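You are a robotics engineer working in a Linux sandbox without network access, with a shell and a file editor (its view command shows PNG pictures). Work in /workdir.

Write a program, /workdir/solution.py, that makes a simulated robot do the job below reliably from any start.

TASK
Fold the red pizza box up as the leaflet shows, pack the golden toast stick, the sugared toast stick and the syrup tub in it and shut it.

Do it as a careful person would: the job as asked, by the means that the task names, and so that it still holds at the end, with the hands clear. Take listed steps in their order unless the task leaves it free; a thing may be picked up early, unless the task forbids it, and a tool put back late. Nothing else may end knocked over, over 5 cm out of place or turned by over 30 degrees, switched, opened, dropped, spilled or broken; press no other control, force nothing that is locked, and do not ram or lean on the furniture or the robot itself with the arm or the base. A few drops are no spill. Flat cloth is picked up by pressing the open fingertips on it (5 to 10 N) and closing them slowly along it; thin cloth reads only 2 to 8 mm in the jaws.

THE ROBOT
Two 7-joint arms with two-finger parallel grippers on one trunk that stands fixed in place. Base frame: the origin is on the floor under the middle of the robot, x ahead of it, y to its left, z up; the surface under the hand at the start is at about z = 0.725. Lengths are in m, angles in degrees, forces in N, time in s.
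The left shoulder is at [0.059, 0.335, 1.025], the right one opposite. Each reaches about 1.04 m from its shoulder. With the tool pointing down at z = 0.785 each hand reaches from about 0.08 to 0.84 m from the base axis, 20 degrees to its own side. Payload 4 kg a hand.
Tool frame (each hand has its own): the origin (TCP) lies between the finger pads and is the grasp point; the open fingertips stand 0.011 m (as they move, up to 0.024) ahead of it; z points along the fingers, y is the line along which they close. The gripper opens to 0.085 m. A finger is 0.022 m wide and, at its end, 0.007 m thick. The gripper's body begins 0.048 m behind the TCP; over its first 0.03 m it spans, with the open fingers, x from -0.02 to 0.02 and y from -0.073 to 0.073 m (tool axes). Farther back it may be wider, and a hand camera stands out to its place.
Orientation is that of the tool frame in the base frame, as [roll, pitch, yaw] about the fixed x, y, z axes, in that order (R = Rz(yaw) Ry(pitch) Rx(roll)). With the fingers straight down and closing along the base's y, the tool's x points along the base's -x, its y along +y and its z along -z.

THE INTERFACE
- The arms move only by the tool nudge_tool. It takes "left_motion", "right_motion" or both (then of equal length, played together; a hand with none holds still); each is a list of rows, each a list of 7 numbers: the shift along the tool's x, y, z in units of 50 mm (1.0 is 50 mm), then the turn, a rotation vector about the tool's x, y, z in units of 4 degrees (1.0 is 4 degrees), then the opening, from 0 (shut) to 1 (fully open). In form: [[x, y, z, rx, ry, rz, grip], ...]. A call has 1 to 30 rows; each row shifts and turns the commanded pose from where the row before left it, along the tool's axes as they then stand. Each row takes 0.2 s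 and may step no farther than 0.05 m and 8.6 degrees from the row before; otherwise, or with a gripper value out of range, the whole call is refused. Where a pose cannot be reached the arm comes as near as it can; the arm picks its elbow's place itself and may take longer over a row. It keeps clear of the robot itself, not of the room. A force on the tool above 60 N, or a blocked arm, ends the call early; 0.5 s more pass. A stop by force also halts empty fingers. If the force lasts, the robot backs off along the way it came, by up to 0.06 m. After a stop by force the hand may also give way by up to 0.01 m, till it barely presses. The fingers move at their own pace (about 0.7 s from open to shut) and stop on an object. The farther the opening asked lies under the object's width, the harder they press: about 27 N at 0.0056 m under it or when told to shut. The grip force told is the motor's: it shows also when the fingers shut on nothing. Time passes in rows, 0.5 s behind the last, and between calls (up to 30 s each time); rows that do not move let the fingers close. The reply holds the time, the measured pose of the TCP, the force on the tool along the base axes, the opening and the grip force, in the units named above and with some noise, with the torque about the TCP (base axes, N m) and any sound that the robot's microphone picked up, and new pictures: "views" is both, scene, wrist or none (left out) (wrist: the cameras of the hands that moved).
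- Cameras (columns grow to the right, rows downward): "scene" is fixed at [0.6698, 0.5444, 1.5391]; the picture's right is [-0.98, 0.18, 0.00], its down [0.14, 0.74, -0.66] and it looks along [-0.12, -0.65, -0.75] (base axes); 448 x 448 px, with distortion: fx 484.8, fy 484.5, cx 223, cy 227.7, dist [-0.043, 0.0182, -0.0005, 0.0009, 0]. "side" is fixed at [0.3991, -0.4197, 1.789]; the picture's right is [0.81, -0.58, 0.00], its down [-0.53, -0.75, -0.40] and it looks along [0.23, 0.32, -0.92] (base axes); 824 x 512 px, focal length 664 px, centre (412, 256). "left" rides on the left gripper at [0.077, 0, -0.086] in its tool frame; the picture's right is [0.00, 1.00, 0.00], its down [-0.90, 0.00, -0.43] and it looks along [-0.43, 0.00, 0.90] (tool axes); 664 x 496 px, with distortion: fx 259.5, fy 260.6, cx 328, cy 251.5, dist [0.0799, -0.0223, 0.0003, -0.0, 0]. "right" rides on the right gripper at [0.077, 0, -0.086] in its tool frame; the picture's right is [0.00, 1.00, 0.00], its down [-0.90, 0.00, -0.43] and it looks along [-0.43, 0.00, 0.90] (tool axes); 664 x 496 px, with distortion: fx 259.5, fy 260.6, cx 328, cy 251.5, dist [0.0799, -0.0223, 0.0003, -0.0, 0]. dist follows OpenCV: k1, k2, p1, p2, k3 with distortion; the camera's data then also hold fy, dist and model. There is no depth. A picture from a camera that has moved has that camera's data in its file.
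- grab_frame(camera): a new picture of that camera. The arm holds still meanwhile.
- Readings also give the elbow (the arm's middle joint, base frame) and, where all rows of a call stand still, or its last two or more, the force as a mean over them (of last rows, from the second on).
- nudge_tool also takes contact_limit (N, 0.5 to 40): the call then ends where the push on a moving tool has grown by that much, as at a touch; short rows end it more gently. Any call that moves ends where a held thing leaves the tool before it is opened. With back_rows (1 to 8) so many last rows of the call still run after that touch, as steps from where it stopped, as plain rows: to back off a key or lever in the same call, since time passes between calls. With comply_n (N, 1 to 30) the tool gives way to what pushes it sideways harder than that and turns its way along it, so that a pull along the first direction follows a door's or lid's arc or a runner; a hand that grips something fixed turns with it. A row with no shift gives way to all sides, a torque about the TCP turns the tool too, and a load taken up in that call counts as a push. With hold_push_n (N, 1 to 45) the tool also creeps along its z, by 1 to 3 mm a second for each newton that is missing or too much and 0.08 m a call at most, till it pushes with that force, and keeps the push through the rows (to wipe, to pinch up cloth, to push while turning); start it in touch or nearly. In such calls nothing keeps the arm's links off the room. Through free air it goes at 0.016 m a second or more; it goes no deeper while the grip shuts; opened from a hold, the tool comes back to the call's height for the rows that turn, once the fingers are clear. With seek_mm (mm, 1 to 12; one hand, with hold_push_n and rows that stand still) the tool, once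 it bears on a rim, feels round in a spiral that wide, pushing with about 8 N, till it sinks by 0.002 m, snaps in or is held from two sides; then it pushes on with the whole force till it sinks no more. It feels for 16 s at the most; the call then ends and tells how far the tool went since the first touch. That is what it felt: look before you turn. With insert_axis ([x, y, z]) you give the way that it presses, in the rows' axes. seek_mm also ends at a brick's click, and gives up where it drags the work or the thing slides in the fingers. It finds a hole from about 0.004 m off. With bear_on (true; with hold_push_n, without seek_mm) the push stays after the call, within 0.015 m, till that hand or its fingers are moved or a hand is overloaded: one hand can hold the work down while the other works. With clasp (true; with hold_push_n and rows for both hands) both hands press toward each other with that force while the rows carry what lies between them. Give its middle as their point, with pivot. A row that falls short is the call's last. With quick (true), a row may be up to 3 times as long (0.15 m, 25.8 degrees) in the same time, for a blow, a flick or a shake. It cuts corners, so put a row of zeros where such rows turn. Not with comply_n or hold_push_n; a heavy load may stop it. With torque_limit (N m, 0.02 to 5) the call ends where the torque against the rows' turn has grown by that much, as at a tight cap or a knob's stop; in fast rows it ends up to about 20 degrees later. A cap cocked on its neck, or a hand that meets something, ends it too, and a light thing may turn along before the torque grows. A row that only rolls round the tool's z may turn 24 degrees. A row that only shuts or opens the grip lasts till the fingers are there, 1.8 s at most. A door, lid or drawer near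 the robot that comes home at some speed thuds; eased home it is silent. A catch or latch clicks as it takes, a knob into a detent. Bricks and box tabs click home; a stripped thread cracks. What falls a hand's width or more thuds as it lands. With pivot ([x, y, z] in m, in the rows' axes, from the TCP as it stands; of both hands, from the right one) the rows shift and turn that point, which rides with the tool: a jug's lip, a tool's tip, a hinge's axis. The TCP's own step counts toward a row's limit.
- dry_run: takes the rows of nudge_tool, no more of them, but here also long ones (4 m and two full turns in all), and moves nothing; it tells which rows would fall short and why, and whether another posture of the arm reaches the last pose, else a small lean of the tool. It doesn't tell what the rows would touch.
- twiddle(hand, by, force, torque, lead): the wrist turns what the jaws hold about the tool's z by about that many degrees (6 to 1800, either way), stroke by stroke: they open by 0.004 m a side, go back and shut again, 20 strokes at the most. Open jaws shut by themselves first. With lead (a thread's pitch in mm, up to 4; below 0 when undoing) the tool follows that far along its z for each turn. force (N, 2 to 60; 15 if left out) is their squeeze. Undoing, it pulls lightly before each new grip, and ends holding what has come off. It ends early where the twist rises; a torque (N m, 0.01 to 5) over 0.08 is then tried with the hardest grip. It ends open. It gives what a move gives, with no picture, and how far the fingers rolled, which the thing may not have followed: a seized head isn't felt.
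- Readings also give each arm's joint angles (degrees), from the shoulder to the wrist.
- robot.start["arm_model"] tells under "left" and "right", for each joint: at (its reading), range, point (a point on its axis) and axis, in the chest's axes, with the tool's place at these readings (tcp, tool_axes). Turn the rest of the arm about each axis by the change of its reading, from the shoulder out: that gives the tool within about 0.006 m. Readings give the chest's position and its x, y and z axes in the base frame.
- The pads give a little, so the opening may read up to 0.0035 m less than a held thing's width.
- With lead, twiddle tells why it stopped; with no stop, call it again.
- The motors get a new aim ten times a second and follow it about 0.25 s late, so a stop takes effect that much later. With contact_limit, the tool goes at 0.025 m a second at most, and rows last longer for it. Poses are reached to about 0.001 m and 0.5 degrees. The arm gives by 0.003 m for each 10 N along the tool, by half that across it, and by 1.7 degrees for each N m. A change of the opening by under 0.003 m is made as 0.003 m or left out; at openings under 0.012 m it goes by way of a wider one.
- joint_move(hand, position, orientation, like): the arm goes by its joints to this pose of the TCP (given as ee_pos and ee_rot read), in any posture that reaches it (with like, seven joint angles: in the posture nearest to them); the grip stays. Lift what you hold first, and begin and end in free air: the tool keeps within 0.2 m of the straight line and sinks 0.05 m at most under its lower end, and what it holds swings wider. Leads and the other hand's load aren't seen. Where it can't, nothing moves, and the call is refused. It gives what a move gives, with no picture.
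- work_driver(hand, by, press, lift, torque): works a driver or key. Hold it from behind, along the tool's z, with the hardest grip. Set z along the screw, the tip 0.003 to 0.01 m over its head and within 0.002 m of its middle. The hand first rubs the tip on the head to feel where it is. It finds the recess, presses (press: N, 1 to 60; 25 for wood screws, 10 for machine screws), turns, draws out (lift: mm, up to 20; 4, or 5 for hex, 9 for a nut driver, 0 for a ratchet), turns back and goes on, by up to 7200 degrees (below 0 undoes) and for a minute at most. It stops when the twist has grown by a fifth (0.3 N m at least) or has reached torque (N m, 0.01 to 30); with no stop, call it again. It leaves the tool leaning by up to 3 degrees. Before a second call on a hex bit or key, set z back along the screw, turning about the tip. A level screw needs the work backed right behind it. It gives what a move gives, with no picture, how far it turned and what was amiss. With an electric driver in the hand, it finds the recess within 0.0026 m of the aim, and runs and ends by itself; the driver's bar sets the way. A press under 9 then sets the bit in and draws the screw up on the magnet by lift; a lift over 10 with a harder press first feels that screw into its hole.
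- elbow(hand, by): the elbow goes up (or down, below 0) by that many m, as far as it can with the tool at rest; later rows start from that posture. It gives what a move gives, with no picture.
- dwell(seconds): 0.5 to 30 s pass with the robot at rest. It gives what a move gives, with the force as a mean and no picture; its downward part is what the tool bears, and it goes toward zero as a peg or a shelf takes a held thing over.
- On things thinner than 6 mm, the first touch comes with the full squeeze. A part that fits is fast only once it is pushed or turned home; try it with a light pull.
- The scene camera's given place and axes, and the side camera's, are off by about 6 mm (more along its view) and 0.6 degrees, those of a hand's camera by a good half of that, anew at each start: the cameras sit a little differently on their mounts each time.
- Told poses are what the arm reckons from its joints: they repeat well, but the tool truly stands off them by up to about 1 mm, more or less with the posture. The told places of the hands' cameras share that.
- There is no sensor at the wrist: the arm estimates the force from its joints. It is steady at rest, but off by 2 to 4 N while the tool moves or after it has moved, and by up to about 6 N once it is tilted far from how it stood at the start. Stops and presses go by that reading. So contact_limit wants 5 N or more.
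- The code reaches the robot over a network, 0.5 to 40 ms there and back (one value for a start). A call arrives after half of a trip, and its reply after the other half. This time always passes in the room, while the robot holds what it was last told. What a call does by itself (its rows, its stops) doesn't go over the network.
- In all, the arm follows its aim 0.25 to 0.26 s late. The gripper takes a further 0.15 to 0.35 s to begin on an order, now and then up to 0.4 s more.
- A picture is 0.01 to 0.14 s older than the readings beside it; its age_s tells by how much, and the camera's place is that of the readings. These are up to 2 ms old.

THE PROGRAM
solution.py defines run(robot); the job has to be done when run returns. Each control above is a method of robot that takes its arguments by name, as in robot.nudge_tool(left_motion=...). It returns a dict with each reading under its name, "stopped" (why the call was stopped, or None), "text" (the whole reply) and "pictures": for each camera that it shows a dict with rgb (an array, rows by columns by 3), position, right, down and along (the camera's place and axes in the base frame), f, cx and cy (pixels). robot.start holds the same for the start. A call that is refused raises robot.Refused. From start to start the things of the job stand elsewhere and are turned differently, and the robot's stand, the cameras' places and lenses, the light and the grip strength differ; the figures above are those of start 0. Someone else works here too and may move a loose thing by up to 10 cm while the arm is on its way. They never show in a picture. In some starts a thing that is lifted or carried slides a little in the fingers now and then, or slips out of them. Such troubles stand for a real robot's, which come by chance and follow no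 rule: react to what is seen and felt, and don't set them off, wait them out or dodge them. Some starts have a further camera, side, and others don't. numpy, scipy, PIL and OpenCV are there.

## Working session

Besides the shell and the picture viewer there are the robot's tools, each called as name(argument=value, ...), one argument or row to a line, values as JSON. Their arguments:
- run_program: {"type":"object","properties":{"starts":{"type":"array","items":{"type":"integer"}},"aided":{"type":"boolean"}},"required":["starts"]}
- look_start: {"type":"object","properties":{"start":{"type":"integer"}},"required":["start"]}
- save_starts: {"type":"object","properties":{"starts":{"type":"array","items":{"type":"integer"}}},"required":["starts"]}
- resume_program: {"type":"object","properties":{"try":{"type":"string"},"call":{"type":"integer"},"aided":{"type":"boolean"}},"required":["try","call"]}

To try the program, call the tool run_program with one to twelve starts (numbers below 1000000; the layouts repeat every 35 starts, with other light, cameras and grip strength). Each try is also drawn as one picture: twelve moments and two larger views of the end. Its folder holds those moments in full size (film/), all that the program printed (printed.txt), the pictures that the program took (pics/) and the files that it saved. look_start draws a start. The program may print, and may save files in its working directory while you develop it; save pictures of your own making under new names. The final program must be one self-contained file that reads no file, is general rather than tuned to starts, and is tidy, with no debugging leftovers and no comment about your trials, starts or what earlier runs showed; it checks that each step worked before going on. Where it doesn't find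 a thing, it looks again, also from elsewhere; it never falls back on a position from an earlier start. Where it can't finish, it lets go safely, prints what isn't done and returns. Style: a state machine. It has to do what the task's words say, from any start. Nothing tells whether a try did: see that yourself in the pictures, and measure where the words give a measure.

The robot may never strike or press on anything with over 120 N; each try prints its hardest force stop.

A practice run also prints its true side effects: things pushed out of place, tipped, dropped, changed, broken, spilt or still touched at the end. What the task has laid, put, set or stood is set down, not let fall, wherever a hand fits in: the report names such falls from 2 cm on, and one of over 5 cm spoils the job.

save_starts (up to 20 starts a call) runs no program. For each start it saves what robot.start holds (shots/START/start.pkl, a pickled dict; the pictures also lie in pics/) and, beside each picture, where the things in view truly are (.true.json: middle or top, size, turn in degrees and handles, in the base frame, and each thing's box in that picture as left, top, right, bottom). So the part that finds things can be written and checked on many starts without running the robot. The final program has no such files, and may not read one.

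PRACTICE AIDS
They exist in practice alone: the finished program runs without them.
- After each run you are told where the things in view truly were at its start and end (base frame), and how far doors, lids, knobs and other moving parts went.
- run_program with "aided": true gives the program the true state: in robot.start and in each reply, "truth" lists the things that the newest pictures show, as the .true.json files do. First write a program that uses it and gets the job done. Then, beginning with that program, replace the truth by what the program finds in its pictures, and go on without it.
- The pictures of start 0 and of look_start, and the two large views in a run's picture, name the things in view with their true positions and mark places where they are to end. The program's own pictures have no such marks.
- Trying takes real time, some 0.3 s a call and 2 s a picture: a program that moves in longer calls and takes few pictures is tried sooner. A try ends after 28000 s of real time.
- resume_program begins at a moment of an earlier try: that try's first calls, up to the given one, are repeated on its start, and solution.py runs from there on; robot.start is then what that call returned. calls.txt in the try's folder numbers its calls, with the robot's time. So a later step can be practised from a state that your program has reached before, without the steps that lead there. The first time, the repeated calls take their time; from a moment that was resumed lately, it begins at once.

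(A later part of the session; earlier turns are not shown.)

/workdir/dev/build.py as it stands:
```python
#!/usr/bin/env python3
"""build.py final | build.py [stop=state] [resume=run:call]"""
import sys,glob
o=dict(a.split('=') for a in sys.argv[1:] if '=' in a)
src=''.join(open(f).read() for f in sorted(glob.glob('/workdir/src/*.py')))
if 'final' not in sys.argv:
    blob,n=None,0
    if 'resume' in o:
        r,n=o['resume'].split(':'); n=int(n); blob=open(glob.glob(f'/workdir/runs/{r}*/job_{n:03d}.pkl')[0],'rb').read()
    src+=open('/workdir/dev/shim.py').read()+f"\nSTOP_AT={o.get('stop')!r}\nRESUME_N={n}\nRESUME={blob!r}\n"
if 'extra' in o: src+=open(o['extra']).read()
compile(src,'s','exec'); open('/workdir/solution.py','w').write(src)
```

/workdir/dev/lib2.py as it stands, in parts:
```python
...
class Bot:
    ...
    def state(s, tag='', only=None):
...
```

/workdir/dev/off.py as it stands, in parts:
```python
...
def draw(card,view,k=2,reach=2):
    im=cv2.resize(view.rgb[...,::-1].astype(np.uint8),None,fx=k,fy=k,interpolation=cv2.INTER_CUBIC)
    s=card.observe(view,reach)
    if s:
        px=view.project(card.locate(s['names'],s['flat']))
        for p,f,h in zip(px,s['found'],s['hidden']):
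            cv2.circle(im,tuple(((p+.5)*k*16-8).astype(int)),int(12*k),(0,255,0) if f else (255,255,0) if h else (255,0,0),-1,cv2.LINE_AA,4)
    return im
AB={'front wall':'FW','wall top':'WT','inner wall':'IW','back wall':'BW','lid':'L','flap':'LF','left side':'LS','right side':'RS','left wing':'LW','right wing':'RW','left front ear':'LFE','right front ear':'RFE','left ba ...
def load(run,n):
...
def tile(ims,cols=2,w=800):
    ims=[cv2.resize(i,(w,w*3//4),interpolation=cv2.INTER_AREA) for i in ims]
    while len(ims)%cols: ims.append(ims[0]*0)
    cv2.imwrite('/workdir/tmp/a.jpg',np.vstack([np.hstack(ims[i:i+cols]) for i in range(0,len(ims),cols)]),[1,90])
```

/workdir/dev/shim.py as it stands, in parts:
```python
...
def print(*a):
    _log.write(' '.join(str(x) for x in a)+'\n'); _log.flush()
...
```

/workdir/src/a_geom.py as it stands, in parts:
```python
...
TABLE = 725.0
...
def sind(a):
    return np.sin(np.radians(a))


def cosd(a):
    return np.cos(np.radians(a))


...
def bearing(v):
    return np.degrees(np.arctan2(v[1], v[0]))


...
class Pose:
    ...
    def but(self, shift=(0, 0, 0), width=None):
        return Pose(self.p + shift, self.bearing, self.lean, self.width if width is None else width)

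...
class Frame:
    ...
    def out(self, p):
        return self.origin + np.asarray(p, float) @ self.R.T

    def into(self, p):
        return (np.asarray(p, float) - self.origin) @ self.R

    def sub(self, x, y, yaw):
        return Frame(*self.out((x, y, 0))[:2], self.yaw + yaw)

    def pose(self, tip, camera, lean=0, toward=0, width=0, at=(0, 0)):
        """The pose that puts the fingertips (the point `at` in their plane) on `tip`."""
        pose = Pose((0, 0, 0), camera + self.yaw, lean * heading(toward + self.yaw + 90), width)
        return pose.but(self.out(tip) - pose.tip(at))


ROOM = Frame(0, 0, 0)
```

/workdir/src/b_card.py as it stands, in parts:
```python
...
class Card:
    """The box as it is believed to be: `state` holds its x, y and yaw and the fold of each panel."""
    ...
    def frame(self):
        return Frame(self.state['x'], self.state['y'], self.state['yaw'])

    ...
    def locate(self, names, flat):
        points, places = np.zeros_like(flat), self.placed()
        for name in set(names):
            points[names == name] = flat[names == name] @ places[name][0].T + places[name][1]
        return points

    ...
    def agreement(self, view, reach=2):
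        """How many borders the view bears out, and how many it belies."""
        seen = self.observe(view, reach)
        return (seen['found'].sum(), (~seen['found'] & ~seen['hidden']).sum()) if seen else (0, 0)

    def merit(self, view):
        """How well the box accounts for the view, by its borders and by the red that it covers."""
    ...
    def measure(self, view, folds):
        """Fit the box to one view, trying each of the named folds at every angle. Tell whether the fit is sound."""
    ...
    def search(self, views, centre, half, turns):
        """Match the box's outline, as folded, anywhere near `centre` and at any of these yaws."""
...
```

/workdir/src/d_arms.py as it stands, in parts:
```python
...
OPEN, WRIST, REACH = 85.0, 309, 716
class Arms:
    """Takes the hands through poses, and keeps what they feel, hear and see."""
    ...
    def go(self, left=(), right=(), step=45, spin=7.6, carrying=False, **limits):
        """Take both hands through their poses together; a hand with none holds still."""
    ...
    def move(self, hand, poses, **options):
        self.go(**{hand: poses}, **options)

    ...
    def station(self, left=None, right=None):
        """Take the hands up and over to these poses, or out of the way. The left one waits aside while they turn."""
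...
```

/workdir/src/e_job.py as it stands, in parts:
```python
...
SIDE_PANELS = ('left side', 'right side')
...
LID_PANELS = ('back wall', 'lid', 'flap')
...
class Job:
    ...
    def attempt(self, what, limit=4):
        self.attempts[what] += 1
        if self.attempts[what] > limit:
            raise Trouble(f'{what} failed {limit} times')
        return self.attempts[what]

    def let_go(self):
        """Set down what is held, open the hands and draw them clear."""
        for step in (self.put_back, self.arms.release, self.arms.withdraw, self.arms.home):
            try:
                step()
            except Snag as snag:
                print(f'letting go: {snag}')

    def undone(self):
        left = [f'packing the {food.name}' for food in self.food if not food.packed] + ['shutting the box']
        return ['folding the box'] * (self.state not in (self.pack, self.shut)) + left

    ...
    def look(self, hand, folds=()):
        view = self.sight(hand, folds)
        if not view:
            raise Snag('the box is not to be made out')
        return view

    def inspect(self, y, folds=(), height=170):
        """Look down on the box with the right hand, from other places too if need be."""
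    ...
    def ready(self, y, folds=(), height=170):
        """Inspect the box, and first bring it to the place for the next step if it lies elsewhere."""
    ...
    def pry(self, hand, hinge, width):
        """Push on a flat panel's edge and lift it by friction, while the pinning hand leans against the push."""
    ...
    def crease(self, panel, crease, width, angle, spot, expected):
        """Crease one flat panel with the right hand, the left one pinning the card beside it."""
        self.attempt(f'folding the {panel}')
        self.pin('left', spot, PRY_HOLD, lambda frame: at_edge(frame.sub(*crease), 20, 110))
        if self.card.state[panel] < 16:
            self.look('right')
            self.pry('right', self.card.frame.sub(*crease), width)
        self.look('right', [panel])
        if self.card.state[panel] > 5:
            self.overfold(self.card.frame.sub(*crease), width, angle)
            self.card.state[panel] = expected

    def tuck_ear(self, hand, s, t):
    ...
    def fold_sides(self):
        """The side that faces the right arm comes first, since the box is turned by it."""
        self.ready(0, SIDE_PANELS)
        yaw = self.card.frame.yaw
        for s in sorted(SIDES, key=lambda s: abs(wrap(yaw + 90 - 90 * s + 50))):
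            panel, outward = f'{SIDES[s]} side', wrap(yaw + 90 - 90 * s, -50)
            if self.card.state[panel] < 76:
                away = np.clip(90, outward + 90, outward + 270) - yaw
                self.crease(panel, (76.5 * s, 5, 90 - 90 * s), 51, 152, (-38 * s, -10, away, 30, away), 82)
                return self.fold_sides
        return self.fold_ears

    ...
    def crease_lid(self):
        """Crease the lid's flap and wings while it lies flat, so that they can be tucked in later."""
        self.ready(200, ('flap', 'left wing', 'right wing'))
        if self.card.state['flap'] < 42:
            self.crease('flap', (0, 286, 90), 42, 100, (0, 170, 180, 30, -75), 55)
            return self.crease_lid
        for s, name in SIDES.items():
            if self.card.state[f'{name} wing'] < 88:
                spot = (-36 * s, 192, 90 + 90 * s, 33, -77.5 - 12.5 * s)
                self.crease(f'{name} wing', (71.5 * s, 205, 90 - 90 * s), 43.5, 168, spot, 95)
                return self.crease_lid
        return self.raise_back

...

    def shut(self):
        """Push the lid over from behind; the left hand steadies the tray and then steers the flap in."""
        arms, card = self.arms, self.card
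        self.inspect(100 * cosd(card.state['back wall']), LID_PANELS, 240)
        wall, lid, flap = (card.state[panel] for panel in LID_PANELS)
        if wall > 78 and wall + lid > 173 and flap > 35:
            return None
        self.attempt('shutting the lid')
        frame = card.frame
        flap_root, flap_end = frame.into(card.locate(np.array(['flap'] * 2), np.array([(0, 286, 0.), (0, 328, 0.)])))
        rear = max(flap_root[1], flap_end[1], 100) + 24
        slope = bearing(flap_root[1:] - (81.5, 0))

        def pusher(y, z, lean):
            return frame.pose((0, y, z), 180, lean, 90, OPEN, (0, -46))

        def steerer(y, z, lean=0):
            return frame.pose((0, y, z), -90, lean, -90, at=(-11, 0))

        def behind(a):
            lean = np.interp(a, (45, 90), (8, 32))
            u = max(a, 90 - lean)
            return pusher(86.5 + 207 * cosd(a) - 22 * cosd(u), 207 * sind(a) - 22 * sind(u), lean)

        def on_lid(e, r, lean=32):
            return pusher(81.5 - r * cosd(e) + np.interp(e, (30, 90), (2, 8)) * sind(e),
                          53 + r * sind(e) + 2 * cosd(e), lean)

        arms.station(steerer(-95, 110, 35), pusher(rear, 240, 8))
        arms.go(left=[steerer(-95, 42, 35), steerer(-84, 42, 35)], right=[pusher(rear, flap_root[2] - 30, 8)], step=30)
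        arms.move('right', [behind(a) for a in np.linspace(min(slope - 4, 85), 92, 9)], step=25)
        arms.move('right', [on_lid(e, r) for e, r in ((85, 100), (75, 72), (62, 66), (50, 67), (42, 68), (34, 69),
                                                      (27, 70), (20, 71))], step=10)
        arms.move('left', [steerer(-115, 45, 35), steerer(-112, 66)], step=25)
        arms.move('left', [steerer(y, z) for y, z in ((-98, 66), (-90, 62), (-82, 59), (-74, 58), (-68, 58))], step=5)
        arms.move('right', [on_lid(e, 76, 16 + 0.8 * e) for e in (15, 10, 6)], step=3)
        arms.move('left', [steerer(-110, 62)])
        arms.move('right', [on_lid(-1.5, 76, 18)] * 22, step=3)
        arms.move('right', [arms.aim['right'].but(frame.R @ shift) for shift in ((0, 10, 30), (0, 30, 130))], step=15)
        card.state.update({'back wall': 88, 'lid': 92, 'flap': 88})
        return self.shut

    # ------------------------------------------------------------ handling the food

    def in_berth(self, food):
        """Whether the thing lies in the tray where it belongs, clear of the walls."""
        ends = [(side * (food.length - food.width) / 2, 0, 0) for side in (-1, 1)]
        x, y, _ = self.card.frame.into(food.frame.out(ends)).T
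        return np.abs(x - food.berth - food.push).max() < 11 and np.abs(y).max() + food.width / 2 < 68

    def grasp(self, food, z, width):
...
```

View /workdir/tmp/a.jpg

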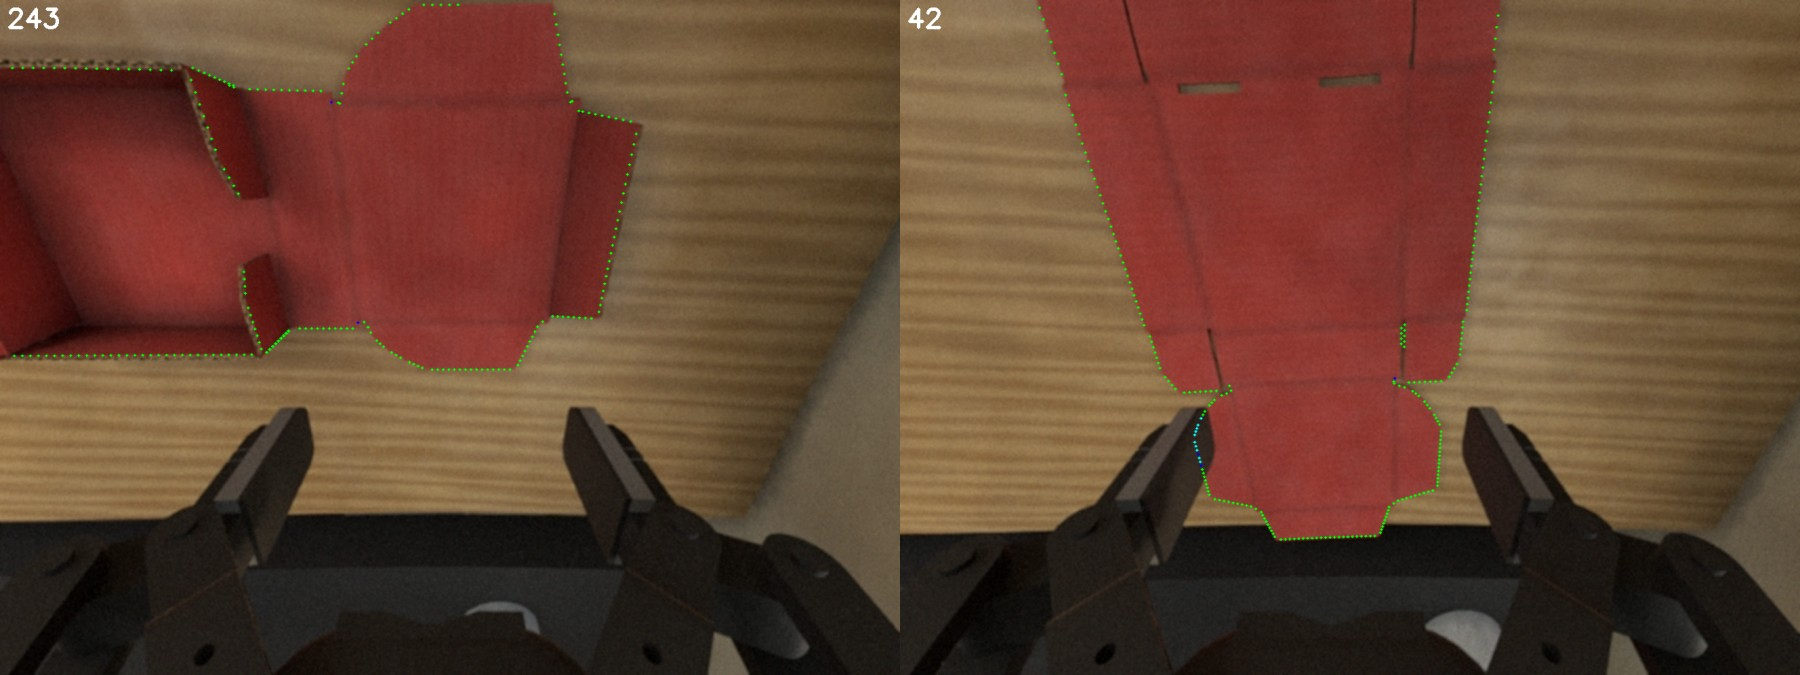

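```bash
cd /workdir; cat > tmp/ed.py <<'EOF'
import sys; sys.path.insert(0,'dev'); from sub import sub
sub('src/e_job.py',[
("""        if self.card.state[panel] < 16:
            self.look('right')
            self.pry('right', self.card.frame.sub(*crease), width)
        self.look('right', [panel])
""","""        self.look('right', [panel])
        if self.card.state[panel] < 16:
            self.pry('right', self.card.frame.sub(*crease), width)
            self.look('right', [panel])
"""),
("""    def let_go(self):""","""    def worked(self, panels):
        \"\"\"Those of the panels that may no longer be flat.\"\"\"
        return [panel for panel in panels if self.attempts[f'folding the {panel}']]

    def let_go(self):"""),
("self.ready(0, SIDE_PANELS)","self.ready(0, self.worked(SIDE_PANELS))"),
("self.ready(200, ('flap', 'left wing', 'right wing'))","self.ready(200, self.worked(('flap', 'left wing', 'right wing')))"),
])
EOF
python3 tmp/ed.py
sed -n '/== pack @ 322/,/== pack @ 346/p' runs/062_start29/log.txt | grep -v "rise<\|station<" | cut -c1-150 | sed 's/||.*//' ;sed -n '/== pack @ 301/,/== pack @ 323/p' runs/062_start30/log.txt | grep -v "rise<\|station<" | cut -c1-150 | sed 's/||.*//'
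cat > dev/prepry.py <<'EOF'
exec(open('/workdir/dev/off.py').read())
import re
inv={v:k for k,v in AB.items()}
for r in sys.argv[1:]:
  for d in sorted(glob.glob(f'/workdir/runs/{r}*')):
    L=open(d+'/log.txt').read().split('\n'); out=[]
    for i,l in enumerate(L):
        if l.startswith('  SEE') and i+1<len(L) and 'pry<crease' in L[i+1]:
            n=int(l.split()[1]); nx=next(x for x in L[i+1:] if x.startswith('  SEE')); p=inv[re.search(r'(\w+)=',nx).group(1)]
            v,c,t,T=load(os.path.basename(d),n); c0=Card(0,0,0); c0.state.update(c.state); c0.measure(v,())
            c.state[p]=0; ok=c.measure(v,[p])
            e=t.frame.into(c.frame.origin); e0=t.frame.into(c0.frame.origin)
            out.append(f"{AB[p]}={c.state[p]:.0f} {e[0]:.1f},{e[1]:.1f} ({e0[0]:.1f},{e0[1]:.1f})")
    print(os.path.basename(d),' | '.join(out))
EOF
export OMP_NUM_THREADS=1; python3 dev/prepry.py 061 062
```

```text
== pack @ 322 t=622
  FOOD 326 sugared toast stick [100  60] True c=0.59 floor 8.0 [595.4  96.1] err -0.6 1.1 0.5 z 18
 [327] 628s pick<pack l [ -79 -178   73] e[-0  2  0] F[ 1 -0 -0] w41/0 
  FOOD 329 sugared toast stick (14, 14) True c=0.60 floor 8.0 [595.   95.7] err -1.0 0.7 0.6 z 18
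 [330] 629s pick<pack l [ -77 -178   41] e[ 1  1 -0] F[ 2 -1 -2] w41/0 
 [331] 633s pick<pack l [ -78 -178   12] e[0 1 1] F[ 1 -2  2] w41/0 
   !! 332 ['stopped in row 8 (left hand): the held thing left the tool; the commanded pose is now the measured one']
 [333] 636s pick<pack l [ -79 -179   11] e[-0 -0 -0] F[ 1 -1  0] w25/0 
 [334] 638s pick<pack l [ -79 -179   11] e[-0 -0 -0] F[ 1 -1  0] w24/1 
 [335] 640s pick<pack l [ -79 -179   11] e[-0 -0 -0] F[ 1 -1  0] w24/3 
 [336] 642s carry<lay l [ -78 -179   47] e[ 0 -0 -1] F[ 0 -1 -1] w24/2 
 [337] 644s carry<lay l [14  1 72] e[ 0  1 -0] F[ 1 -2 -1] w24/3 
  SEE 339 left ok (109, 16) at 512 -81 178.5 err -0.0 1.9 0.5  0.5s
 [340] 648s carry<lay l [13  0  7] e[-1  0  0] F[ 1 -1  1] w24/2 
 [341] 649s carry<lay l [-5 -0  6] e[ 0 -0 -0] F[ 1 -1 -1] w24/3 
 [342] 652s lay<pack l [ -5  -0 100] e[ 0 -0 -0] F[-1 -1 -3] w33/0 
  SEE 346 left ok (145, 0) at 512 -82 178.4 err 0.3 1.5 0.4  0.3s
  FOOD 346 sugared toast stick (66, 66) True c=0.99 floor 3.0 [516.4 -80.4] err -0.6 0.6 0.5 z 13
== pack @ 346 t=655
== pack @ 301 t=598
  FOOD 305 golden toast stick [100  60] True c=0.60 floor 8.0 [645.2 232.3] err 0.2 0.3 -0.5 z 18
 [306] 607s pick<pack l [-127 -301   73] e[ 0  0 -0] F[-1  0 -0] w41/0 
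  FOOD 308 golden toast stick (14, 14) True c=0.35 floor 8.0 [643.5 232.7] err -1.5 0.7 -0.7 z 18
 [309] 609s pick<pack l [-125 -302   41] e[ 0 -0 -0] F[-1  2 -0] w41/0 
 [310] 613s pick<pack l [-125 -302   11] e[ 0 -0 -0] F[ 0  1 -1] w41/0 
   !! 311 ['stopped in row 8 (left hand): the held thing left the tool; the commanded pose is now the measured one']
 [312] 617s pick<pack l [-125 -302   11] e[ 0  0 -0] F[ 0 -0  1] w26/1 
 [313] 619s pick<pack l [-125 -302   11] e[ 0  0 -0] F[ 0 -0  1] w26/4 
 [314] 620s carry<lay l [-125 -302   48] e[0 0 0] F[-0  1  0] w26/5 
 [315] 624s carry<lay l [-27   0  72] e[ 1  0 -0] F[-2  0 -1] w26/5 
  SEE 317 left ok (98, 18) at 510 -66 178.5 err 0.3 0.5 -0.5  0.5s
 [318] 628s carry<lay l [-28  -0   6] e[ 1 -0 -1] F[ 0  1 -1] w26/4 
 [319] 630s lay<pack l [-28  -0 100] e[ 0 -0 -0] F[-1  1 -1] w32/0 
  SEE 323 left ok (147, 0) at 511 -66 178.5 err 0.5 -0.1 -0.5  0.3s
  FOOD 323 golden toast stick (66, 66) True c=0.55 floor 3.0 [539.8 -67.4] err 0.8 1.6 -0.5 z 13
== pack @ 323 t=634
061_start10 LS=-0 -1.1,-1.4 (-1.1,-1.4) | RS=-1 -1.8,-1.4 (-1.7,-1.4) | LF=-1 -2.2,0.1 (-2.6,1.0) | LW=-0 -1.2,-0.3 (-1.2,-0.4) | RW=-0 -2.0,-0.6 (-2.0,-0.7)
061_start11 LS=-0 1.3,-2.3 (1.5,-2.3) | RS=0 2.1,-1.3 (2.1,-1.3) | LF=-1 -1.0,-0.8 (-0.8,-0.1) | LW=-0 0.7,-2.1 (0.7,-2.2) | RW=-1 -1.1,-0.4 (-1.1,-0.4)
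061_start13 LS=1 1.2,-0.0 (1.6,-0.1) | RS=1 1.0,0.4 (0.8,0.3) | LF=-2 2.5,0.1 (2.7,0.9) | LW=-1 2.7,0.3 (2.7,0.3) | RW=-0 0.8,0.4 (0.8,0.4)
061_start18 LS=1 -0.6,-1.1 (-0.5,-1.1) | RS=0 -0.5,-1.4 (-0.6,-1.4) | LF=-1 -0.9,-0.1 (-0.4,0.8) | LW=-0 -0.4,-0.5 (-0.4,-0.6) | RW=-1 -1.9,0.2 (-1.8,0.1)
061_start19 LS=1 -0.7,-1.0 (-0.5,-1.0) | RS=0 -0.7,-1.5 (-0.8,-1.5) | LF=-1 -0.4,0.8 (0.1,1.6) | LW=-0 0.1,0.3 (0.1,0.2) | RW=-0 -1.6,-0.7 (-1.6,-0.7)
061_start21 LS=0 0.8,-0.1 (0.9,-0.2) | RS=0 1.8,-1.2 (1.7,-1.2) | LF=-1 0.4,-0.1 (1.1,0.5) | LW=-1 2.1,-0.8 (2.1,-0.9) | RW=0 -0.6,-0.8 (-0.6,-0.8)
062_start27 LS=-0 1.9,-0.4 (1.7,-0.3) | RS=-0 0.9,-1.5 (0.9,-1.5) | LF=-1 0.8,-0.8 (1.4,-0.1) | LW=-1 1.6,-1.2 (1.6,-1.4) | RW=-0 0.5,-1.6 (0.5,-1.7)
062_start29 LS=1 -0.8,-0.6 (-0.7,-0.7) | RS=1 -0.3,0.7 (-0.4,0.7) | LF=-1 -0.9,1.0 (-0.6,1.9) | LW=-0 -0.7,0.8 (-0.7,0.8) | RW=-1 -1.9,0.5 (-1.9,0.4)
062_start30 LS=1 -0.0,-0.8 (0.1,-0.7) | RS=-0 0.8,-0.9 (0.8,-0.9) | LF=-2 -0.6,0.7 (-0.3,1.5) | LW=-1 -0.0,-0.5 (0.0,-0.6) | RW=-1 -1.7,-0.1 (-1.7,-0.2)
062_start32 LS=1 -2.6,-0.1 (-2.3,-0.1) | RS=1 0.2,1.5 (-0.1,1.5) | LF=-1 1.4,2.4 (2.0,3.4) | LW=0 2.2,2.0 (2.2,1.9) | RW=-0 0.0,1.6 (0.0,1.5)
062_start33 LS=1 0.2,0.8 (0.6,0.9) | RS=0 0.6,-0.1 (0.6,-0.2) | LF=-1 0.8,0.6 (1.2,1.4) | LW=0 0.4,-0.0 (0.4,-0.1) | RW=0 0.2,-0.0 (0.2,-0.0)
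062_start34 LS=0 1.9,-1.2 (1.9,-1.2) | RS=1 0.1,-1.2 (-0.1,-1.3) | LF=-1 -0.2,-0.9 (0.4,-0.1)
```

```bash
cd /workdir; cat > tmp/x.py <<'EOF'

_mv=Arms.move
def _mv2(self,hand,poses,**k):
    import sys
    j=_P.job
    if j.state.__name__=='shut' and j.attempts['shutting the lid']==1 and hand=='left' and k.get('step')==5: return
    return _mv(self,hand,poses,**k)
Arms.move=_mv2
EOF
python3 dev/build.py resume=062_start29:366 extra=tmp/x.py; ls runs/062_start29/job_3*; python3 -c "
import pickle;print(pickle.load(open('runs/062_start29/job_366.pkl','rb'))['state'])"
```

```text
runs/062_start29/job_302.pkl
runs/062_start29/job_322.pkl
runs/062_start29/job_346.pkl
runs/062_start29/job_366.pkl
runs/062_start29/job_381.pkl
shut
```

resume_program(
  try="062_start29",
  call=366,
  aided=true,
)

```text
start 29: the program ran to its end; ended at 964 s after 90 calls; force stops 2, the hardest at 66 N; side effects: box slate was pushed out of place; cups block was pushed out of place; cups purple tip was pushed out of place; picture: runs/063_start29/film.png
truly, at the start (base frame, m): red pizza box middle [0.573, -0.261, 0.726], turned 118.0 degrees; golden toast stick middle [0.65, 0.071, 0.743], turned 69.0 degrees; red pizza box inside top [0.571, -0.262, 0.728], turned 118.0 degrees; sugared toast stick middle [0.596, 0.095, 0.743], turned 60.0 degrees; syrup tub middle [0.537, 0.122, 0.747], turned 65.0 degrees; purple straw middle [0.57, 0.25, 0.8], turned 0.0 degrees; yellow straw middle [0.62, 0.25, 0.8], turned 0.0 degrees; serving slate middle [0.591, 0.098, 0.729], turned 65.0 degrees; green straw middle [0.67, 0.25, 0.8], turned 0.0 degrees; straw holder middle [0.62, 0.25, 0.741], turned 0.0 degrees; red pizza box back wall middle [0.478, -0.311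, 0.726], turned to -0.0 degrees (shut 90.0, open 0.0); red pizza box lid middle [0.388, -0.359, 0.726], turned to 0.0 degrees (shut 90.0, open 0.0); red pizza box left back ear middle [0.526, -0.401, 0.726], turned to 0.0 degrees (shut 90.0, open 0.0); red pizza box left lid wing middle [0.428, -0.442, 0.726], turned to 0.0 degrees (shut 90.0, open 0.0); red pizza box right back ear middle [0.431, -0.221, 0.726], turned to 0.0 degrees (shut 90.0, open 0.0); red pizza box right lid wing middle [0.342, -0.28, 0.726], turned to 0.0 degrees (shut 90.0, open 0.0)
truly, at the end (base frame, m): red pizza box middle [0.552, 0.114, 0.726], turned 173.0 degrees; golden toast stick middle [0.599, 0.106, 0.738], turned 82.0 degrees; red pizza box inside top [0.552, 0.112, 0.728], turned 173.0 degrees; sugared toast stick middle [0.556, 0.112, 0.738], turned 83.0 degrees; syrup tub middle [0.513, 0.116, 0.742], turned 149.0 degrees; red pizza box lid flap middle [0.541, 0.021, 0.924], turned to 59.7 degrees (shut 90.0, open 0.0); red pizza box wall top middle [0.561, 0.192, 0.778], turned to 85.9 degrees (shut 90.0, open 0.0); red pizza box right lid wing middle [0.471, 0.027, 0.84], turned to 96.8 degrees (shut 90.0, open 0.0); red pizza box right front ear middle [0.514, 0.198, 0.752], turned to 89.6 degrees (shut 90.0, open 0.0); purple straw middle [0.587, 0.343, 0.8], turned 8.0 degrees; red pizza box right side middle [0.476, 0.123, 0.752], turned to 89.3 degrees (shut 90.0, open 0.0); red pizza box front wall middle [0.562, 0.195, 0.752], turned to 89.4 degrees (shut 90.0, open 0.0); red pizza box inner wall middle [0.561, 0.188, 0.753], turned to 93.2 degrees (shut 90.0, open 0.0); red pizza box lid middle [0.538, -0.001, 0.838], turned to 49.6 degrees (shut 90.0, open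 0.0); yellow straw middle [0.637, 0.337, 0.8], turned -3.0 degrees; red pizza box left front ear middle [0.609, 0.186, 0.753], turned to 89.6 degrees (shut 90.0, open 0.0)
truly, parts that move: red pizza box back wall turns from 90 (shut) to 0 (open) degrees: -0 at the start, -1.4 to 90.6 on the way, 42.8 at the end; red pizza box lid turns from 90 (shut) to 0 (open) degrees: 0 at the start, -0.4 to 86.3 on the way, 49.6 at the end; red pizza box left back ear turns from 90 (shut) to 0 (open) degrees: 0 at the start, -16.6 to 147.7 on the way, 85.5 at the end; red pizza box left lid wing turns from 90 (shut) to 0 (open) degrees: 0 at the start, 0 to 164.4 on the way, 84.7 at the end; red pizza box right back ear turns from 90 (shut) to 0 (open) degrees: 0 at the start, -27.6 to 162 on the way, 93.4 at the end; red pizza box right lid wing turns from 90 (shut) to 0 (open) degrees: 0 at the start, 0 to 166.1 on the way, 96.8 at the end; red pizza box right side turns from 90 (shut) to 0 (open) degrees: -0 at the start, -0 to 146.2 on the way, 89.3 at the end; red pizza box left side turns from 90 (shut) to 0 (open) degrees: -0 at the start, -0 to 142.2 on the way, 89.1 at the end
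['shutting the box']
```

```bash
cd /workdir; grep -v "rise<\|station<" runs/063_start29/log.txt | sed 's/  */ /g; s/LS=.*LW/LW/; s/FW=.*BW=/BW=/; s/ LFE.*//; s/<_run_states//' | cut -c1-170
```

```text
== shut @ 366 t=685
 SEE 370 right ok (280, 7) at 513 -83 178.5 err 0.9 -0.1 0.5 BW=38(38) L=4(4) LF=54(54) 1.9s
 [373] 700s shut l [ -0 -93 36] e[-0 0 -0] F[ 1 -2 -2] w0/26 | r [ 1 306 98] e[ 1 -1 -1] F[-0 1 -2] w85/0 || 512 -83 178 FW=89 WT=90 IW=89 L=4 LF=54 LS=89 RS=89 RW=97
 [374] 702s _mv2<shut r [ 1 117 161] e[ 1 -2 0] F[-0 1 -1] w85/0 || 512 -83 178 FW=89 WT=90 IW=89 L=10 LF=55 LW=91 RW=97
 [375] 706s _mv2<shut r [ 0 53 55] e[ 0 -1 0] F[-1 3 -1] w85/0 || 512 -82 179 BW=90 L=68 LF=55 RW=97
 [376] 708s _mv2<shut l [ -0 -123 66] e[-0 -0 -0] F[ 1 -0 -2] w0/26 || 512 -82 179 BW=90 L=68 LF=55 RW=97
 [377] 710s _mv2<shut r [ 0 48 48] e[ 0 -1 1] F[-1 1 -2] w85/1 || 512 -78 179 BW=90 L=82 LF=54 RW=97
 [378] 711s _mv2<shut l [ -0 -121 62] e[-0 -0 0] F[ 1 -1 1] w0/27 || 512 -78 179 BW=90 L=81 LF=54 RW=97
 [379] 716s _mv2<shut r [-1 47 43] e[-1 -2 4] F[1 3 6] w86/1 || 512 -78 179 BW=90 L=86 LF=33 RW=97
 [380] 719s _mv2<shut r [ 0 78 170] e[ 0 -1 1] F[-0 0 -3] w85/0 || 512 -78 179 FW=89 WT=90 IW=89 L=56 LF=44 LW=91 RW=97
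== shut @ 380 t=719
 SEE 384 right ok (180, 27) at 514 -78 178.8 err 2.3 0.1 -0.2 BW=16 L=92(51) LF=-8(45) 5.6s
 [387] 738s shut l [ 0 -94 35] e[ 0 -1 -0] F[ 0 -1 -1] w0/26 | r [ -0 169 125] e[-0 -1 -1] F[ 0 -0 0] w85/0 || 512 -78 179 FW=89 WT=90 IW=89 L=51 LF=45 LW=91 RW=97
 [388] 740s _mv2<shut r [ -0 119 160] e[-0 -0 -0] F[-1 2 -2] w85/0 || 512 -78 179 FW=89 WT=90 IW=89 L=51 LF=45 LW=91 RW=97
 [389] 744s _mv2<shut r [-8 66 82] e[-8 12 27] F[ 4 28 49] w80/0 || 516 -68 179 BW=64 L=60 LW=89 RW=97
 [390] 746s _mv2<shut l [ -0 -125 67] e[-0 -2 1] F[ 2 -5 -1] w0/26 || 516 -22 175 BW=61 L=61 LW=88 RW=97
 [391] 749s _mv2<shut l [ -0 -81 59] e[-0 -3 1] F[ 1 -7 -2] w0/26 || 527 17 171 BW=44 L=50 LW=88 RW=97 LBE=86 RBE=93
 [392] 751s _mv2<shut r [-2 55 48] e[-2 6 1] F[-3 12 1] w85/0 || 534 63 172 WT=89 IW=91 BW=27 L=53 LF=101 LW=88 RW=97 LBE=85 RBE=93
 [393] 752s _mv2<shut l [ 0 -121 62] e[ 0 -1 -0] F[ 1 -1 -1] w0/27 || 533 70 171 BW=38 L=48 LW=88 RW=97 LBE=85 RBE=93
 [394] 757s _mv2<shut r [-0 48 39] e[-0 -1 1] F[2 0 0] w85/0 || 533 70 171 BW=38 L=48 LW=88 RW=97 LBE=85 RBE=93
 [395] 760s _mv2<shut r [ -0 79 170] e[-0 0 1] F[-1 3 -1] w85/0 || 533 70 171 WT=89 IW=91 BW=38 L=48 LF=60 LW=88 RW=97 LBE=85 RBE=93
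== shut @ 395 t=760
 SEE 399 right BAD (34, 137) at 516 -91 171.5 err -16.6 -160.7 0.5 BW=113 L=29(48) LF=68(60) 5.2s
 SEE 399 right BAD (122, 72) at 538 31 171.4 err 4.6 -39.0 0.4 BW=119 L=45(48) LF=96(60) 5.2s
 SEE 403 right BAD (60, 85) at 508 -90 171.4 err -25.3 -160.0 0.4 BW=86 L=85(48) LF=88(60) 5.4s
 SEE 403 right BAD (99, 109) at 490 77 170.5 err -43.2 7.1 -0.5 BW=85 L=90(48) LF=93(60) 5.8s
 SEE 407 right BAD (72, 95) at 494 -105 171.5 err -38.9 -174.9 0.5 BW=109 L=92(48) LF=88(60) 5.8s
 SEE 407 right BAD (114, 78) at 527 11 261.3 err -6.0 -58.7 90.3 BW=99 L=-1(48) LF=28(60) 5.8s
 SEE 411 right BAD (69, 89) at 517 -76 171.7 err -15.6 -145.9 0.7 BW=101 L=92(48) LF=88(60) 5.5s
 SEE 411 right ok (214, 25) at 537 76 171.5 err 4.3 6.1 0.5 BW=0 L=91(48) LF=48(60) 1.8s
 [414] 834s shut l [ -6 -98 49] e[-5 -3 14] F[ 2 -2 25] w0/26 | r [ 0 199 119] e[ 0 -1 -0] F[-0 0 1] w85/0 || 533 70 171 FW=89 WT=89 IW=91 L=72 LF=60 LW=88
 [415] 836s _mv2<shut r [ 1 118 161] e[ 1 -1 -0] F[-1 -0 -1] w85/0 || 533 69 171 FW=89 WT=89 IW=91 L=55 LF=60 LW=88 RW=97
 !! 416 ['stopped in row 18 (right hand): the force on the tool passed its limit at 66 N (the readings are from after the stop); the commanded pose is now the measured on
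 [416] 841s _mv2<shut r [-12 67 92] e[0 0 0] F[ 1 11 3] w84/0 || 543 92 172 tilt 2 BW=60 L=62 LW=87 RW=97
SNAG shut: stopped in row 18 (right hand): the force on the tool passed its limit at 66 N (the readings are from after the stop); the commanded pose is now the measured o
 [417] 842s release<let_go l [ -7 -104 50] e[ 0 1 -0] F[ 2 -6 6] w0/23 | r [-11 68 91] e[ 0 1 -2] F[-2 7 1] w84/0 || 543 92 172 tilt 1 BW=62 L=61 LW=86 RW=97
 [418] 844s withdraw<let_go l [ 4 -210 197] e[-1 5 -3] F[ 1 -0 -0] w0/27 | r [-17 181 199] e[ 2 -6 -0] F[-1 1 -1] w85/0 || 542 93 172 WT=86 BW=43 L=50 LF=60 LW=86 RW=97
== shut @ 421 t=853
 SEE 425 right BAD (70, 60) at 551 69 172.1 err 8.7 -23.6 0.1 BW=72(43) L=90(50) LF=45(60) 5.3s
 SEE 425 right BAD (77, 57) at 553 124 172.1 err 11.2 30.8 0.1 BW=2(43) L=89(50) LF=41(60) 5.8s
 SEE 429 right BAD (126, 95) at 579 91 173.1 err 36.8 -2.0 1.1 BW=94 L=102(50) LF=41(60) 5.6s
 SEE 429 right BAD (131, 90) at 556 108 88.3 err 13.6 14.7 -83.7 BW=96 L=88(50) LF=50(60) 6.0s
 SEE 433 right ok (224, 15) at 545 99 172.1 err 3.0 6.1 0.1 BW=1 L=92(50) LF=48(60) 2.3s
 [436] 899s shut l [ -5 -99 49] e[-5 -4 14] F[ 2 -4 22] w0/27 | r [ 1 195 120] e[ 1 -0 -0] F[-0 2 1] w85/0 || 542 92 172 FW=89 WT=86 IW=93 L=50 LF=60 RW=97
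 [437] 902s _mv2<shut r [ -0 120 160] e[-0 0 -0] F[-2 3 -3] w85/0 || 542 92 172 FW=89 WT=86 IW=93 L=55 LF=60 LW=86 RW=97
 !! 438 ['stopped in row 18 (right hand): the force on the tool passed its limit at 61 N (the readings are from after the stop); the commanded pose is now the measured on
 [438] 906s _mv2<shut r [-14 70 88] e[0 0 0] F[ 2 13 3] w84/0 || 552 114 173 tilt 1 BW=60 L=62 LW=85 RW=97
SNAG shut: stopped in row 18 (right hand): the force on the tool passed its limit at 61 N (the readings are from after the stop); the commanded pose is now the measured o
 [439] 908s release<let_go l [ -7 -104 49] e[-0 -0 -0] F[ 2 -4 4] w0/23 | r [-14 70 88] e[ 0 -0 -0] F[ 0 10 4] w84/0 || 552 114 173 tilt 1 BW=62 L=61 LW=85
 [440] 909s withdraw<let_go l [ 3 -214 198] e[-0 2 -2] F[-0 -0 -1] w0/27 | r [-20 183 200] e[ 1 -7 -0] F[-2 0 -2] w85/0 || 552 114 173 WT=86 BW=43 L=50 LF=60 LW=85 RW=97
== shut @ 443 t=917
 SEE 447 right BAD (158, 69) at 555 121 173.2 err 3.2 7.3 0.2 BW=7(43) L=92(50) LF=49(60) 6.5s
 SEE 447 right BAD (158, 68) at 555 121 173.2 err 3.1 7.4 0.2 BW=6(43) L=92(50) LF=49(60) 6.5s
 SEE 451 right BAD (131, 102) at 529 120 173.6 err -23.4 6.0 0.6 BW=86 L=101(50) LF=48(60) 6.2s
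 SEE 451 right ok (226, 75) at 560 130 83.4 err 7.9 15.6 -89.6 BW=34 L=136(50) LF=109(60) 6.1s
TROUBLE shutting the lid failed 4 times
 [452] 953s release<let_go l [154 149 200] e[0 0 0] F[-0 0 -1] w0/27 | r [-192 7 300] e[0 0 0] F[ 2 -0 -0] w85/0 || 552 114 173 FW=89 WT=86 IW=93 L=50 LF=60 LW=85 RW=97 R
 [453] 955s withdraw<let_go l [214 156 300] e[ 0 -0 -1] F[-1 1 -3] w0/26 | r [-251 0 400] e[ 0 1 -0] F[-1 -1 -1] w85/0 || 552 114 173 WT=86 L=50 LF=60 LW=85 RW=97 RFE=90
['shutting the box']
```

```bash
cd /workdir; cat > tmp/ed.py <<'EOF'
import sys; sys.path.insert(0,'dev'); from sub import sub
s=open('src/e_job.py').read()
a=s.index("    def shut(self):"); b=s.index("    # ------------------------------------------------------------ handling the food")
s=s[:a]+'''    def shut(self):
        """Push the lid over from behind; the left hand steadies the tray and then steers the flap in."""
        arms, card = self.arms, self.card
        self.inspect(100 * cosd(card.state['back wall']), LID_PANELS, 240)
        wall, lid, flap = (card.state[panel] for panel in LID_PANELS)
        if wall > 78 and wall + lid > 173 and flap > 35:
            return None
        self.attempt('shutting the lid', 3)
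        frame = card.frame
        flap_root, flap_end = frame.into(card.locate(np.array(['flap'] * 2), np.array([(0, 286, 0.), (0, 328, 0.)])))
        rear = max(flap_root[1], flap_end[1], 130) + 24
        slope = bearing(flap_root[1:] - (81.5, 0))

        def pusher(y, z, lean):
            return frame.pose((0, y, z), 180, lean, 90, OPEN, (0, -46))

        def backer(y, z, lean=45, width=0):
            return frame.pose((0, y, z), 180, lean, 90, width, (0, width / 2))

        def steerer(y, z, lean=0):
            return frame.pose((0, y, z), -90, lean, -90, at=(-11, 0))

        def behind(a):
            lean = np.interp(a, (45, 90), (8, 32))
            u = max(a, 90 - lean)
            return pusher(86.5 + 207 * cosd(a) - 22 * cosd(u), 207 * sind(a) - 22 * sind(u), lean)

        def on_lid(e, r, lean=32):
            return pusher(81.5 - r * cosd(e) + np.interp(e, (30, 90), (2, 8)) * sind(e),
                          53 + r * sind(e) + 2 * cosd(e), lean)

        if lid < 28:
            start = pusher(rear, 240, 8), pusher(rear, flap_root[2] - 30, 8)
            raising = [behind(a) for a in np.linspace(min(slope - 4, 85), 92, 9)]
            lowering = [on_lid(e, r) for e, r in ((85, 100), (75, 72), (62, 66), (50, 67), (42, 68), (34, 69),
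                                                  (27, 70), (20, 71))]
        else:  # a lid that has been bent before gives too soon, so one finger stands the wall up and backs it
            start = backer(rear, 240), backer(rear, 24)
            raising = [backer(90 + 46 * cosd(a), max(24, 46 * sind(a) - 4)) for a in range(30, 91, 6)]
            lowering = [backer(*place) for place in ((90, 49), (88, 49, 45, 15), (87, 48, 45, 35), (87, 44, 42, 60),
                                                     (87, 38, 36, OPEN)) for _ in range(3)] + [on_lid(20, 75)]
        arms.station(steerer(-95, 110, 35), start[0])
        arms.go(left=[steerer(-95, 42, 35), steerer(-84, 42, 35)], right=[start[1]], step=30)
        arms.move('right', raising, step=25)
        arms.move('right', lowering, step=10, contact_limit=30)
        arms.move('left', [steerer(-115, 45, 35), steerer(-112, 66)], step=25)
        arms.move('left', [steerer(y, z) for y, z in ((-98, 66), (-90, 62), (-82, 59), (-74, 58), (-68, 58))], step=5)
        arms.move('right', [on_lid(e, 76, 16 + 0.8 * e) for e in (15, 10, 6)], step=3)
        arms.move('left', [steerer(-110, 62)])
        arms.move('right', [on_lid(-1.5, 76, 18)] * 22, step=3)
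        arms.move('right', [arms.aim['right'].but(frame.R @ shift) for shift in ((0, 10, 30), (0, 30, 130))], step=15)
        return self.check_lid

    def check_lid(self):
        """A lid whose flap has gone in stays shut; any other springs half open."""
        card, merits = self.card, {}
        self.arms.station(right=ROOM.pose(card.frame.origin + (-45, 0, 240 - TABLE), 0, width=OPEN))
        view = self.arms.view('right')
        for angles in ((88, 92, 88), (42, 50, 50)):
            card.state.update(zip(LID_PANELS, angles))
            merits[angles] = card.merit(view)
        card.state.update(zip(LID_PANELS, max(merits, key=merits.get)))
        return self.shut

'''+s[b:]
s=s.replace("not in (self.pack, self.shut))","not in (self.pack, self.shut, self.check_lid))")
open('src/e_job.py','w').write(s)
EOF
python3 tmp/ed.py; python3 dev/build.py resume=062_start29:366 extra=tmp/x.py
cat > dev/sh <<'EOF'
#!/bin/bash
sed -n '/== shut/,$p' /workdir/runs/$1*/log.txt | grep -v "rise<\|station<" | sed 's/  */ /g; s/LS=[0-9]* RS=[0-9]* //; s/FW=[0-9]* WT=[0-9]* IW=[0-9]* //; s/ LFE.*//; s/<_run_states//; s/_mv2<//' | cut -c1-150
EOF
chmod +x dev/sh
```

```text
(no output)
```

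resume_program(
  try="062_start29",
  call=366,
  aided=true,
)

```text
start 29: the program ran to its end; ended at 778 s after 41 calls; force stops 0; side effects: none; picture: runs/064_start29/film.png
truly, at the start (base frame, m): red pizza box middle [0.573, -0.261, 0.726], turned 118.0 degrees; golden toast stick middle [0.65, 0.071, 0.743], turned 69.0 degrees; red pizza box inside top [0.571, -0.262, 0.728], turned 118.0 degrees; sugared toast stick middle [0.596, 0.095, 0.743], turned 60.0 degrees; syrup tub middle [0.537, 0.122, 0.747], turned 65.0 degrees; purple straw middle [0.57, 0.25, 0.8], turned 0.0 degrees; yellow straw middle [0.62, 0.25, 0.8], turned 0.0 degrees; serving slate middle [0.591, 0.098, 0.729], turned 65.0 degrees; green straw middle [0.67, 0.25, 0.8], turned 0.0 degrees; straw holder middle [0.62, 0.25, 0.741], turned 0.0 degrees; red pizza box back wall middle [0.478, -0.311, 0.726], turned to -0.0 degrees (shut 90.0, open 0.0); red pizza box lid middle [0.388, -0.359, 0.726], turned to 0.0 degrees (shut 90.0, open 0.0); red pizza box left back ear middle [0.526, -0.401, 0.726], turned to 0.0 degrees (shut 90.0, open 0.0); red pizza box left lid wing middle [0.428, -0.442, 0.726], turned to 0.0 degrees (shut 90.0, open 0.0); red pizza box right back ear middle [0.431, -0.221, 0.726], turned to 0.0 degrees (shut 90.0, open 0.0); red pizza box right lid wing middle [0.342, -0.28, 0.726], turned to 0.0 degrees (shut 90.0, open 0.0)
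truly, at the end (base frame, m): red pizza box middle [0.512, -0.081, 0.726], turned 178.0 degrees; golden toast stick middle [0.56, -0.081, 0.738], turned 87.0 degrees; red pizza box inside top [0.512, -0.083, 0.728], turned 178.0 degrees; sugared toast stick middle [0.517, -0.078, 0.738], turned 88.0 degrees; syrup tub middle [0.474, -0.076, 0.742], turned 154.0 degrees; purple straw middle [0.57, 0.25, 0.8], turned 0.0 degrees; red pizza box lid middle [0.512, -0.088, 0.777], turned to 93.1 degrees (shut 90.0, open 0.0); red pizza box wall top middle [0.514, -0.003, 0.778], turned to 89.7 degrees (shut 90.0, open 0.0); red pizza box right lid wing middle [0.442, -0.083, 0.757], turned to 96.4 degrees (shut 90.0, open 0.0); red pizza box right side middle [0.435, -0.079, 0.752], turned to 89.4 degrees (shut 90.0, open 0.0); red pizza box lid flap middle [0.514, -0.011, 0.755], turned to 86.7 degrees (shut 90.0, open 0.0); red pizza box right back ear middle [0.462, -0.158, 0.752], turned to 89.5 degrees (shut 90.0, open 0.0); red pizza box right front ear middle [0.467, -0.001, 0.752], turned to 89.6 degrees (shut 90.0, open 0.0); red pizza box inner wall middle [0.514, -0.007, 0.752], turned to 89.5 degrees (shut 90.0, open 0.0); yellow straw middle [0.62, 0.25, 0.8], turned 0.0 degrees; red pizza box back wall middle [0.51, -0.164, 0.752], turned to 87.6 degrees (shut 90.0, open 0.0)
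truly, parts that move: red pizza box back wall turns from 90 (shut) to 0 (open) degrees: -0 at the start, -0 to 90.5 on the way, 87.6 at the end; red pizza box lid turns from 90 (shut) to 0 (open) degrees: 0 at the start, 0 to 93.1 on the way, 93.1 at the end; red pizza box left back ear turns from 90 (shut) to 0 (open) degrees: 0 at the start, 0 to 90.1 on the way, 89.4 at the end; red pizza box left lid wing turns from 90 (shut) to 0 (open) degrees: 0 at the start, 0 to 90.8 on the way, 90.8 at the end; red pizza box right back ear turns from 90 (shut) to 0 (open) degrees: 0 at the start, 0 to 93.1 on the way, 89.5 at the end; red pizza box right lid wing turns from 90 (shut) to 0 (open) degrees: 0 at the start, 0 to 97.2 on the way, 96.4 at the end; red pizza box wall top turns from 90 (shut) to 0 (open) degrees: 90.5 at the start, 89.7 to 90.5 on the way, 89.7 at the end; red pizza box inner wall turns from 90 (shut) to 0 (open) degrees: 88.7 at the start, 88.7 to 89.5 on the way, 89.5 at the end
DONE None
```

```bash
cd /workdir; dev/sh 064 | head -50
```

```text
== shut @ 366 t=685
 SEE 370 right ok (280, 7) at 513 -83 178.4 err 1.2 -0.3 0.4 BW=38(38) L=4(4) LF=54(54) 2.2s
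 [373] 700s shut l [ 1 -94 35] e[ 1 -1 -1] F[ 1 -2 -1] w0/26 | r [ -0 306 99] e[-0 -1 0] F[-1 0 -1] w85/0 || 512 -83 178 L=4 LF=54 LW=91
 [374] 703s shut r [ -1 119 161] e[-1 -0 1] F[-2 1 -2] w85/0 || 512 -82 178 L=10 LF=55 LS=89 LW=91 RW=97
 [375] 708s shut r [-1 54 56] e[-1 -0 1] F[-0 3 1] w85/0 || 512 -82 178 BW=90 L=67 LF=55 LW=91
 [376] 710s shut l [ 1 -124 66] e[ 1 -1 0] F[ 0 -2 -2] w0/27 || 512 -82 178 BW=90 L=67 LF=55 LW=91
 [377] 712s shut r [-1 49 48] e[-1 -0 1] F[-1 2 -1] w85/0 || 512 -78 178 BW=90 L=81 LF=55 LW=91
 [378] 713s shut l [ 1 -121 62] e[ 1 -0 0] F[ 0 -3 2] w0/27 || 512 -78 178 BW=90 L=81 LF=55 LW=91
 [379] 718s shut r [-1 48 43] e[-1 -1 4] F[1 3 5] w86/0 || 512 -78 179 BW=90 L=86 LF=35 LW=91
 [380] 721s shut r [ -1 79 170] e[-1 -1 2] F[-1 1 -1] w85/0 || 512 -78 178 L=56 LF=44 LS=89 LW=91 RW=97
== check_lid @ 380 t=721
== shut @ 384 t=727
 SEE 388 right ok (224, 34) at 515 -79 178.5 err 2.7 -0.6 -0.5 BW=11 L=92(51) LF=58(46) 6.3s
 [391] 744s shut l [ 0 -93 36] e[ 0 -0 0] F[-0 -4 -1] w0/27 | r [ 0 153 24] e[ 0 -0 -1] F[-2 2 -3] w0/26 || 512 -78 179 BW=51 L=51 LS=89
 [392] 747s shut r [ 1 90 42] e[ 1 0 -0] F[-2 3 -0] w0/26 || 512 -78 179 BW=84 L=50 LW=91
 [393] 752s shut r [-0 50 56] e[-0 -0 0] F[-1 1 0] w85/0 || 512 -78 178 BW=86 L=74 LF=46 LW=91
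 [394] 755s shut l [ 0 -122 65] e[ 0 1 -1] F[-2 -2 0] w0/27 || 512 -78 178 BW=86 L=74 LF=46 LW=91 RW=97
 [395] 758s shut l [ 0 -78 57] e[ 0 1 -1] F[ 0 -4 -0] w0/23 || 512 -78 178 BW=86 L=74 LF=100 LW=91
 [396] 759s shut r [ 0 49 48] e[0 0 1] F[1 2 2] w85/1 || 512 -81 178 BW=87 L=86 LF=92 LW=91
 [397] 760s shut l [ -1 -121 62] e[-0 -0 0] F[ 1 -0 -2] w0/26 || 512 -81 178 BW=87 L=86 LF=91 LW=91 RW=96
 [398] 766s shut r [ 0 49 39] e[0 0 1] F[-1 2 0] w85/1 || 512 -81 178 BW=88 L=93 LF=87 LW=91 RW=96
 [399] 769s shut r [ 0 80 169] e[0 0 0] F[-0 1 -1] w85/0 || 512 -81 178 BW=88 L=93 LF=87 LS=89 LW=91
== check_lid @ 399 t=769
== shut @ 403 t=775
 SEE 407 right ok (231, 0) at 513 -82 178.3 err 1.2 -1.3 0.3 BW=88(88) L=90(93) LF=88(87) 2.0s
DONE None
```

```bash
cd /workdir; export OMP_NUM_THREADS=1; cat > tmp/t.py <<'EOF'
exec(open('/workdir/dev/off.py').read())
v,c,t,T=load('064_start29',388); print({k:round(c.state[k]) for k in LID_PANELS})
t.state['back wall']=51; print(t.merit(v),t.agreement(v)); 
ims=[draw(t,v)]
for bw in range(1,90,8):
    c.state['back wall']=bw; print(bw,round(c.merit(v)),c.agreement(v,3),end='; ')
c.state['back wall']=42; c.measure(v,LID_PANELS); print(c.merit(v)); ims.append(draw(c,v)); tile(ims,2,900)
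EOF
python3 tmp/t.py
```

```text
{'back wall': 88, 'lid': 92, 'flap': 88}
1128.0079345703125 (np.int64(245), np.int64(0))
1 441 (np.int64(125), np.int64(106)); 9 695 (np.int64(116), np.int64(85)); 17 704 (np.int64(103), np.int64(45)); 25 485 (np.int64(80), np.int64(108)); 33 410 (np.int64(75), np.int64(109)); 41 368 (np.int64(63), np.int64(100)); 49 292 (np.int64(55), np.int64(155)); 57 295 (np.int64(57), np.int64(147)); 65 311 (np.int64(66), np.int64(133)); 73 357 (np.int64(93), np.int64(104)); 81 535 (np.int64(171), np.int64(20)); 89 421 (np.int64(93), np.int64(33)); 999.1856689453125
```

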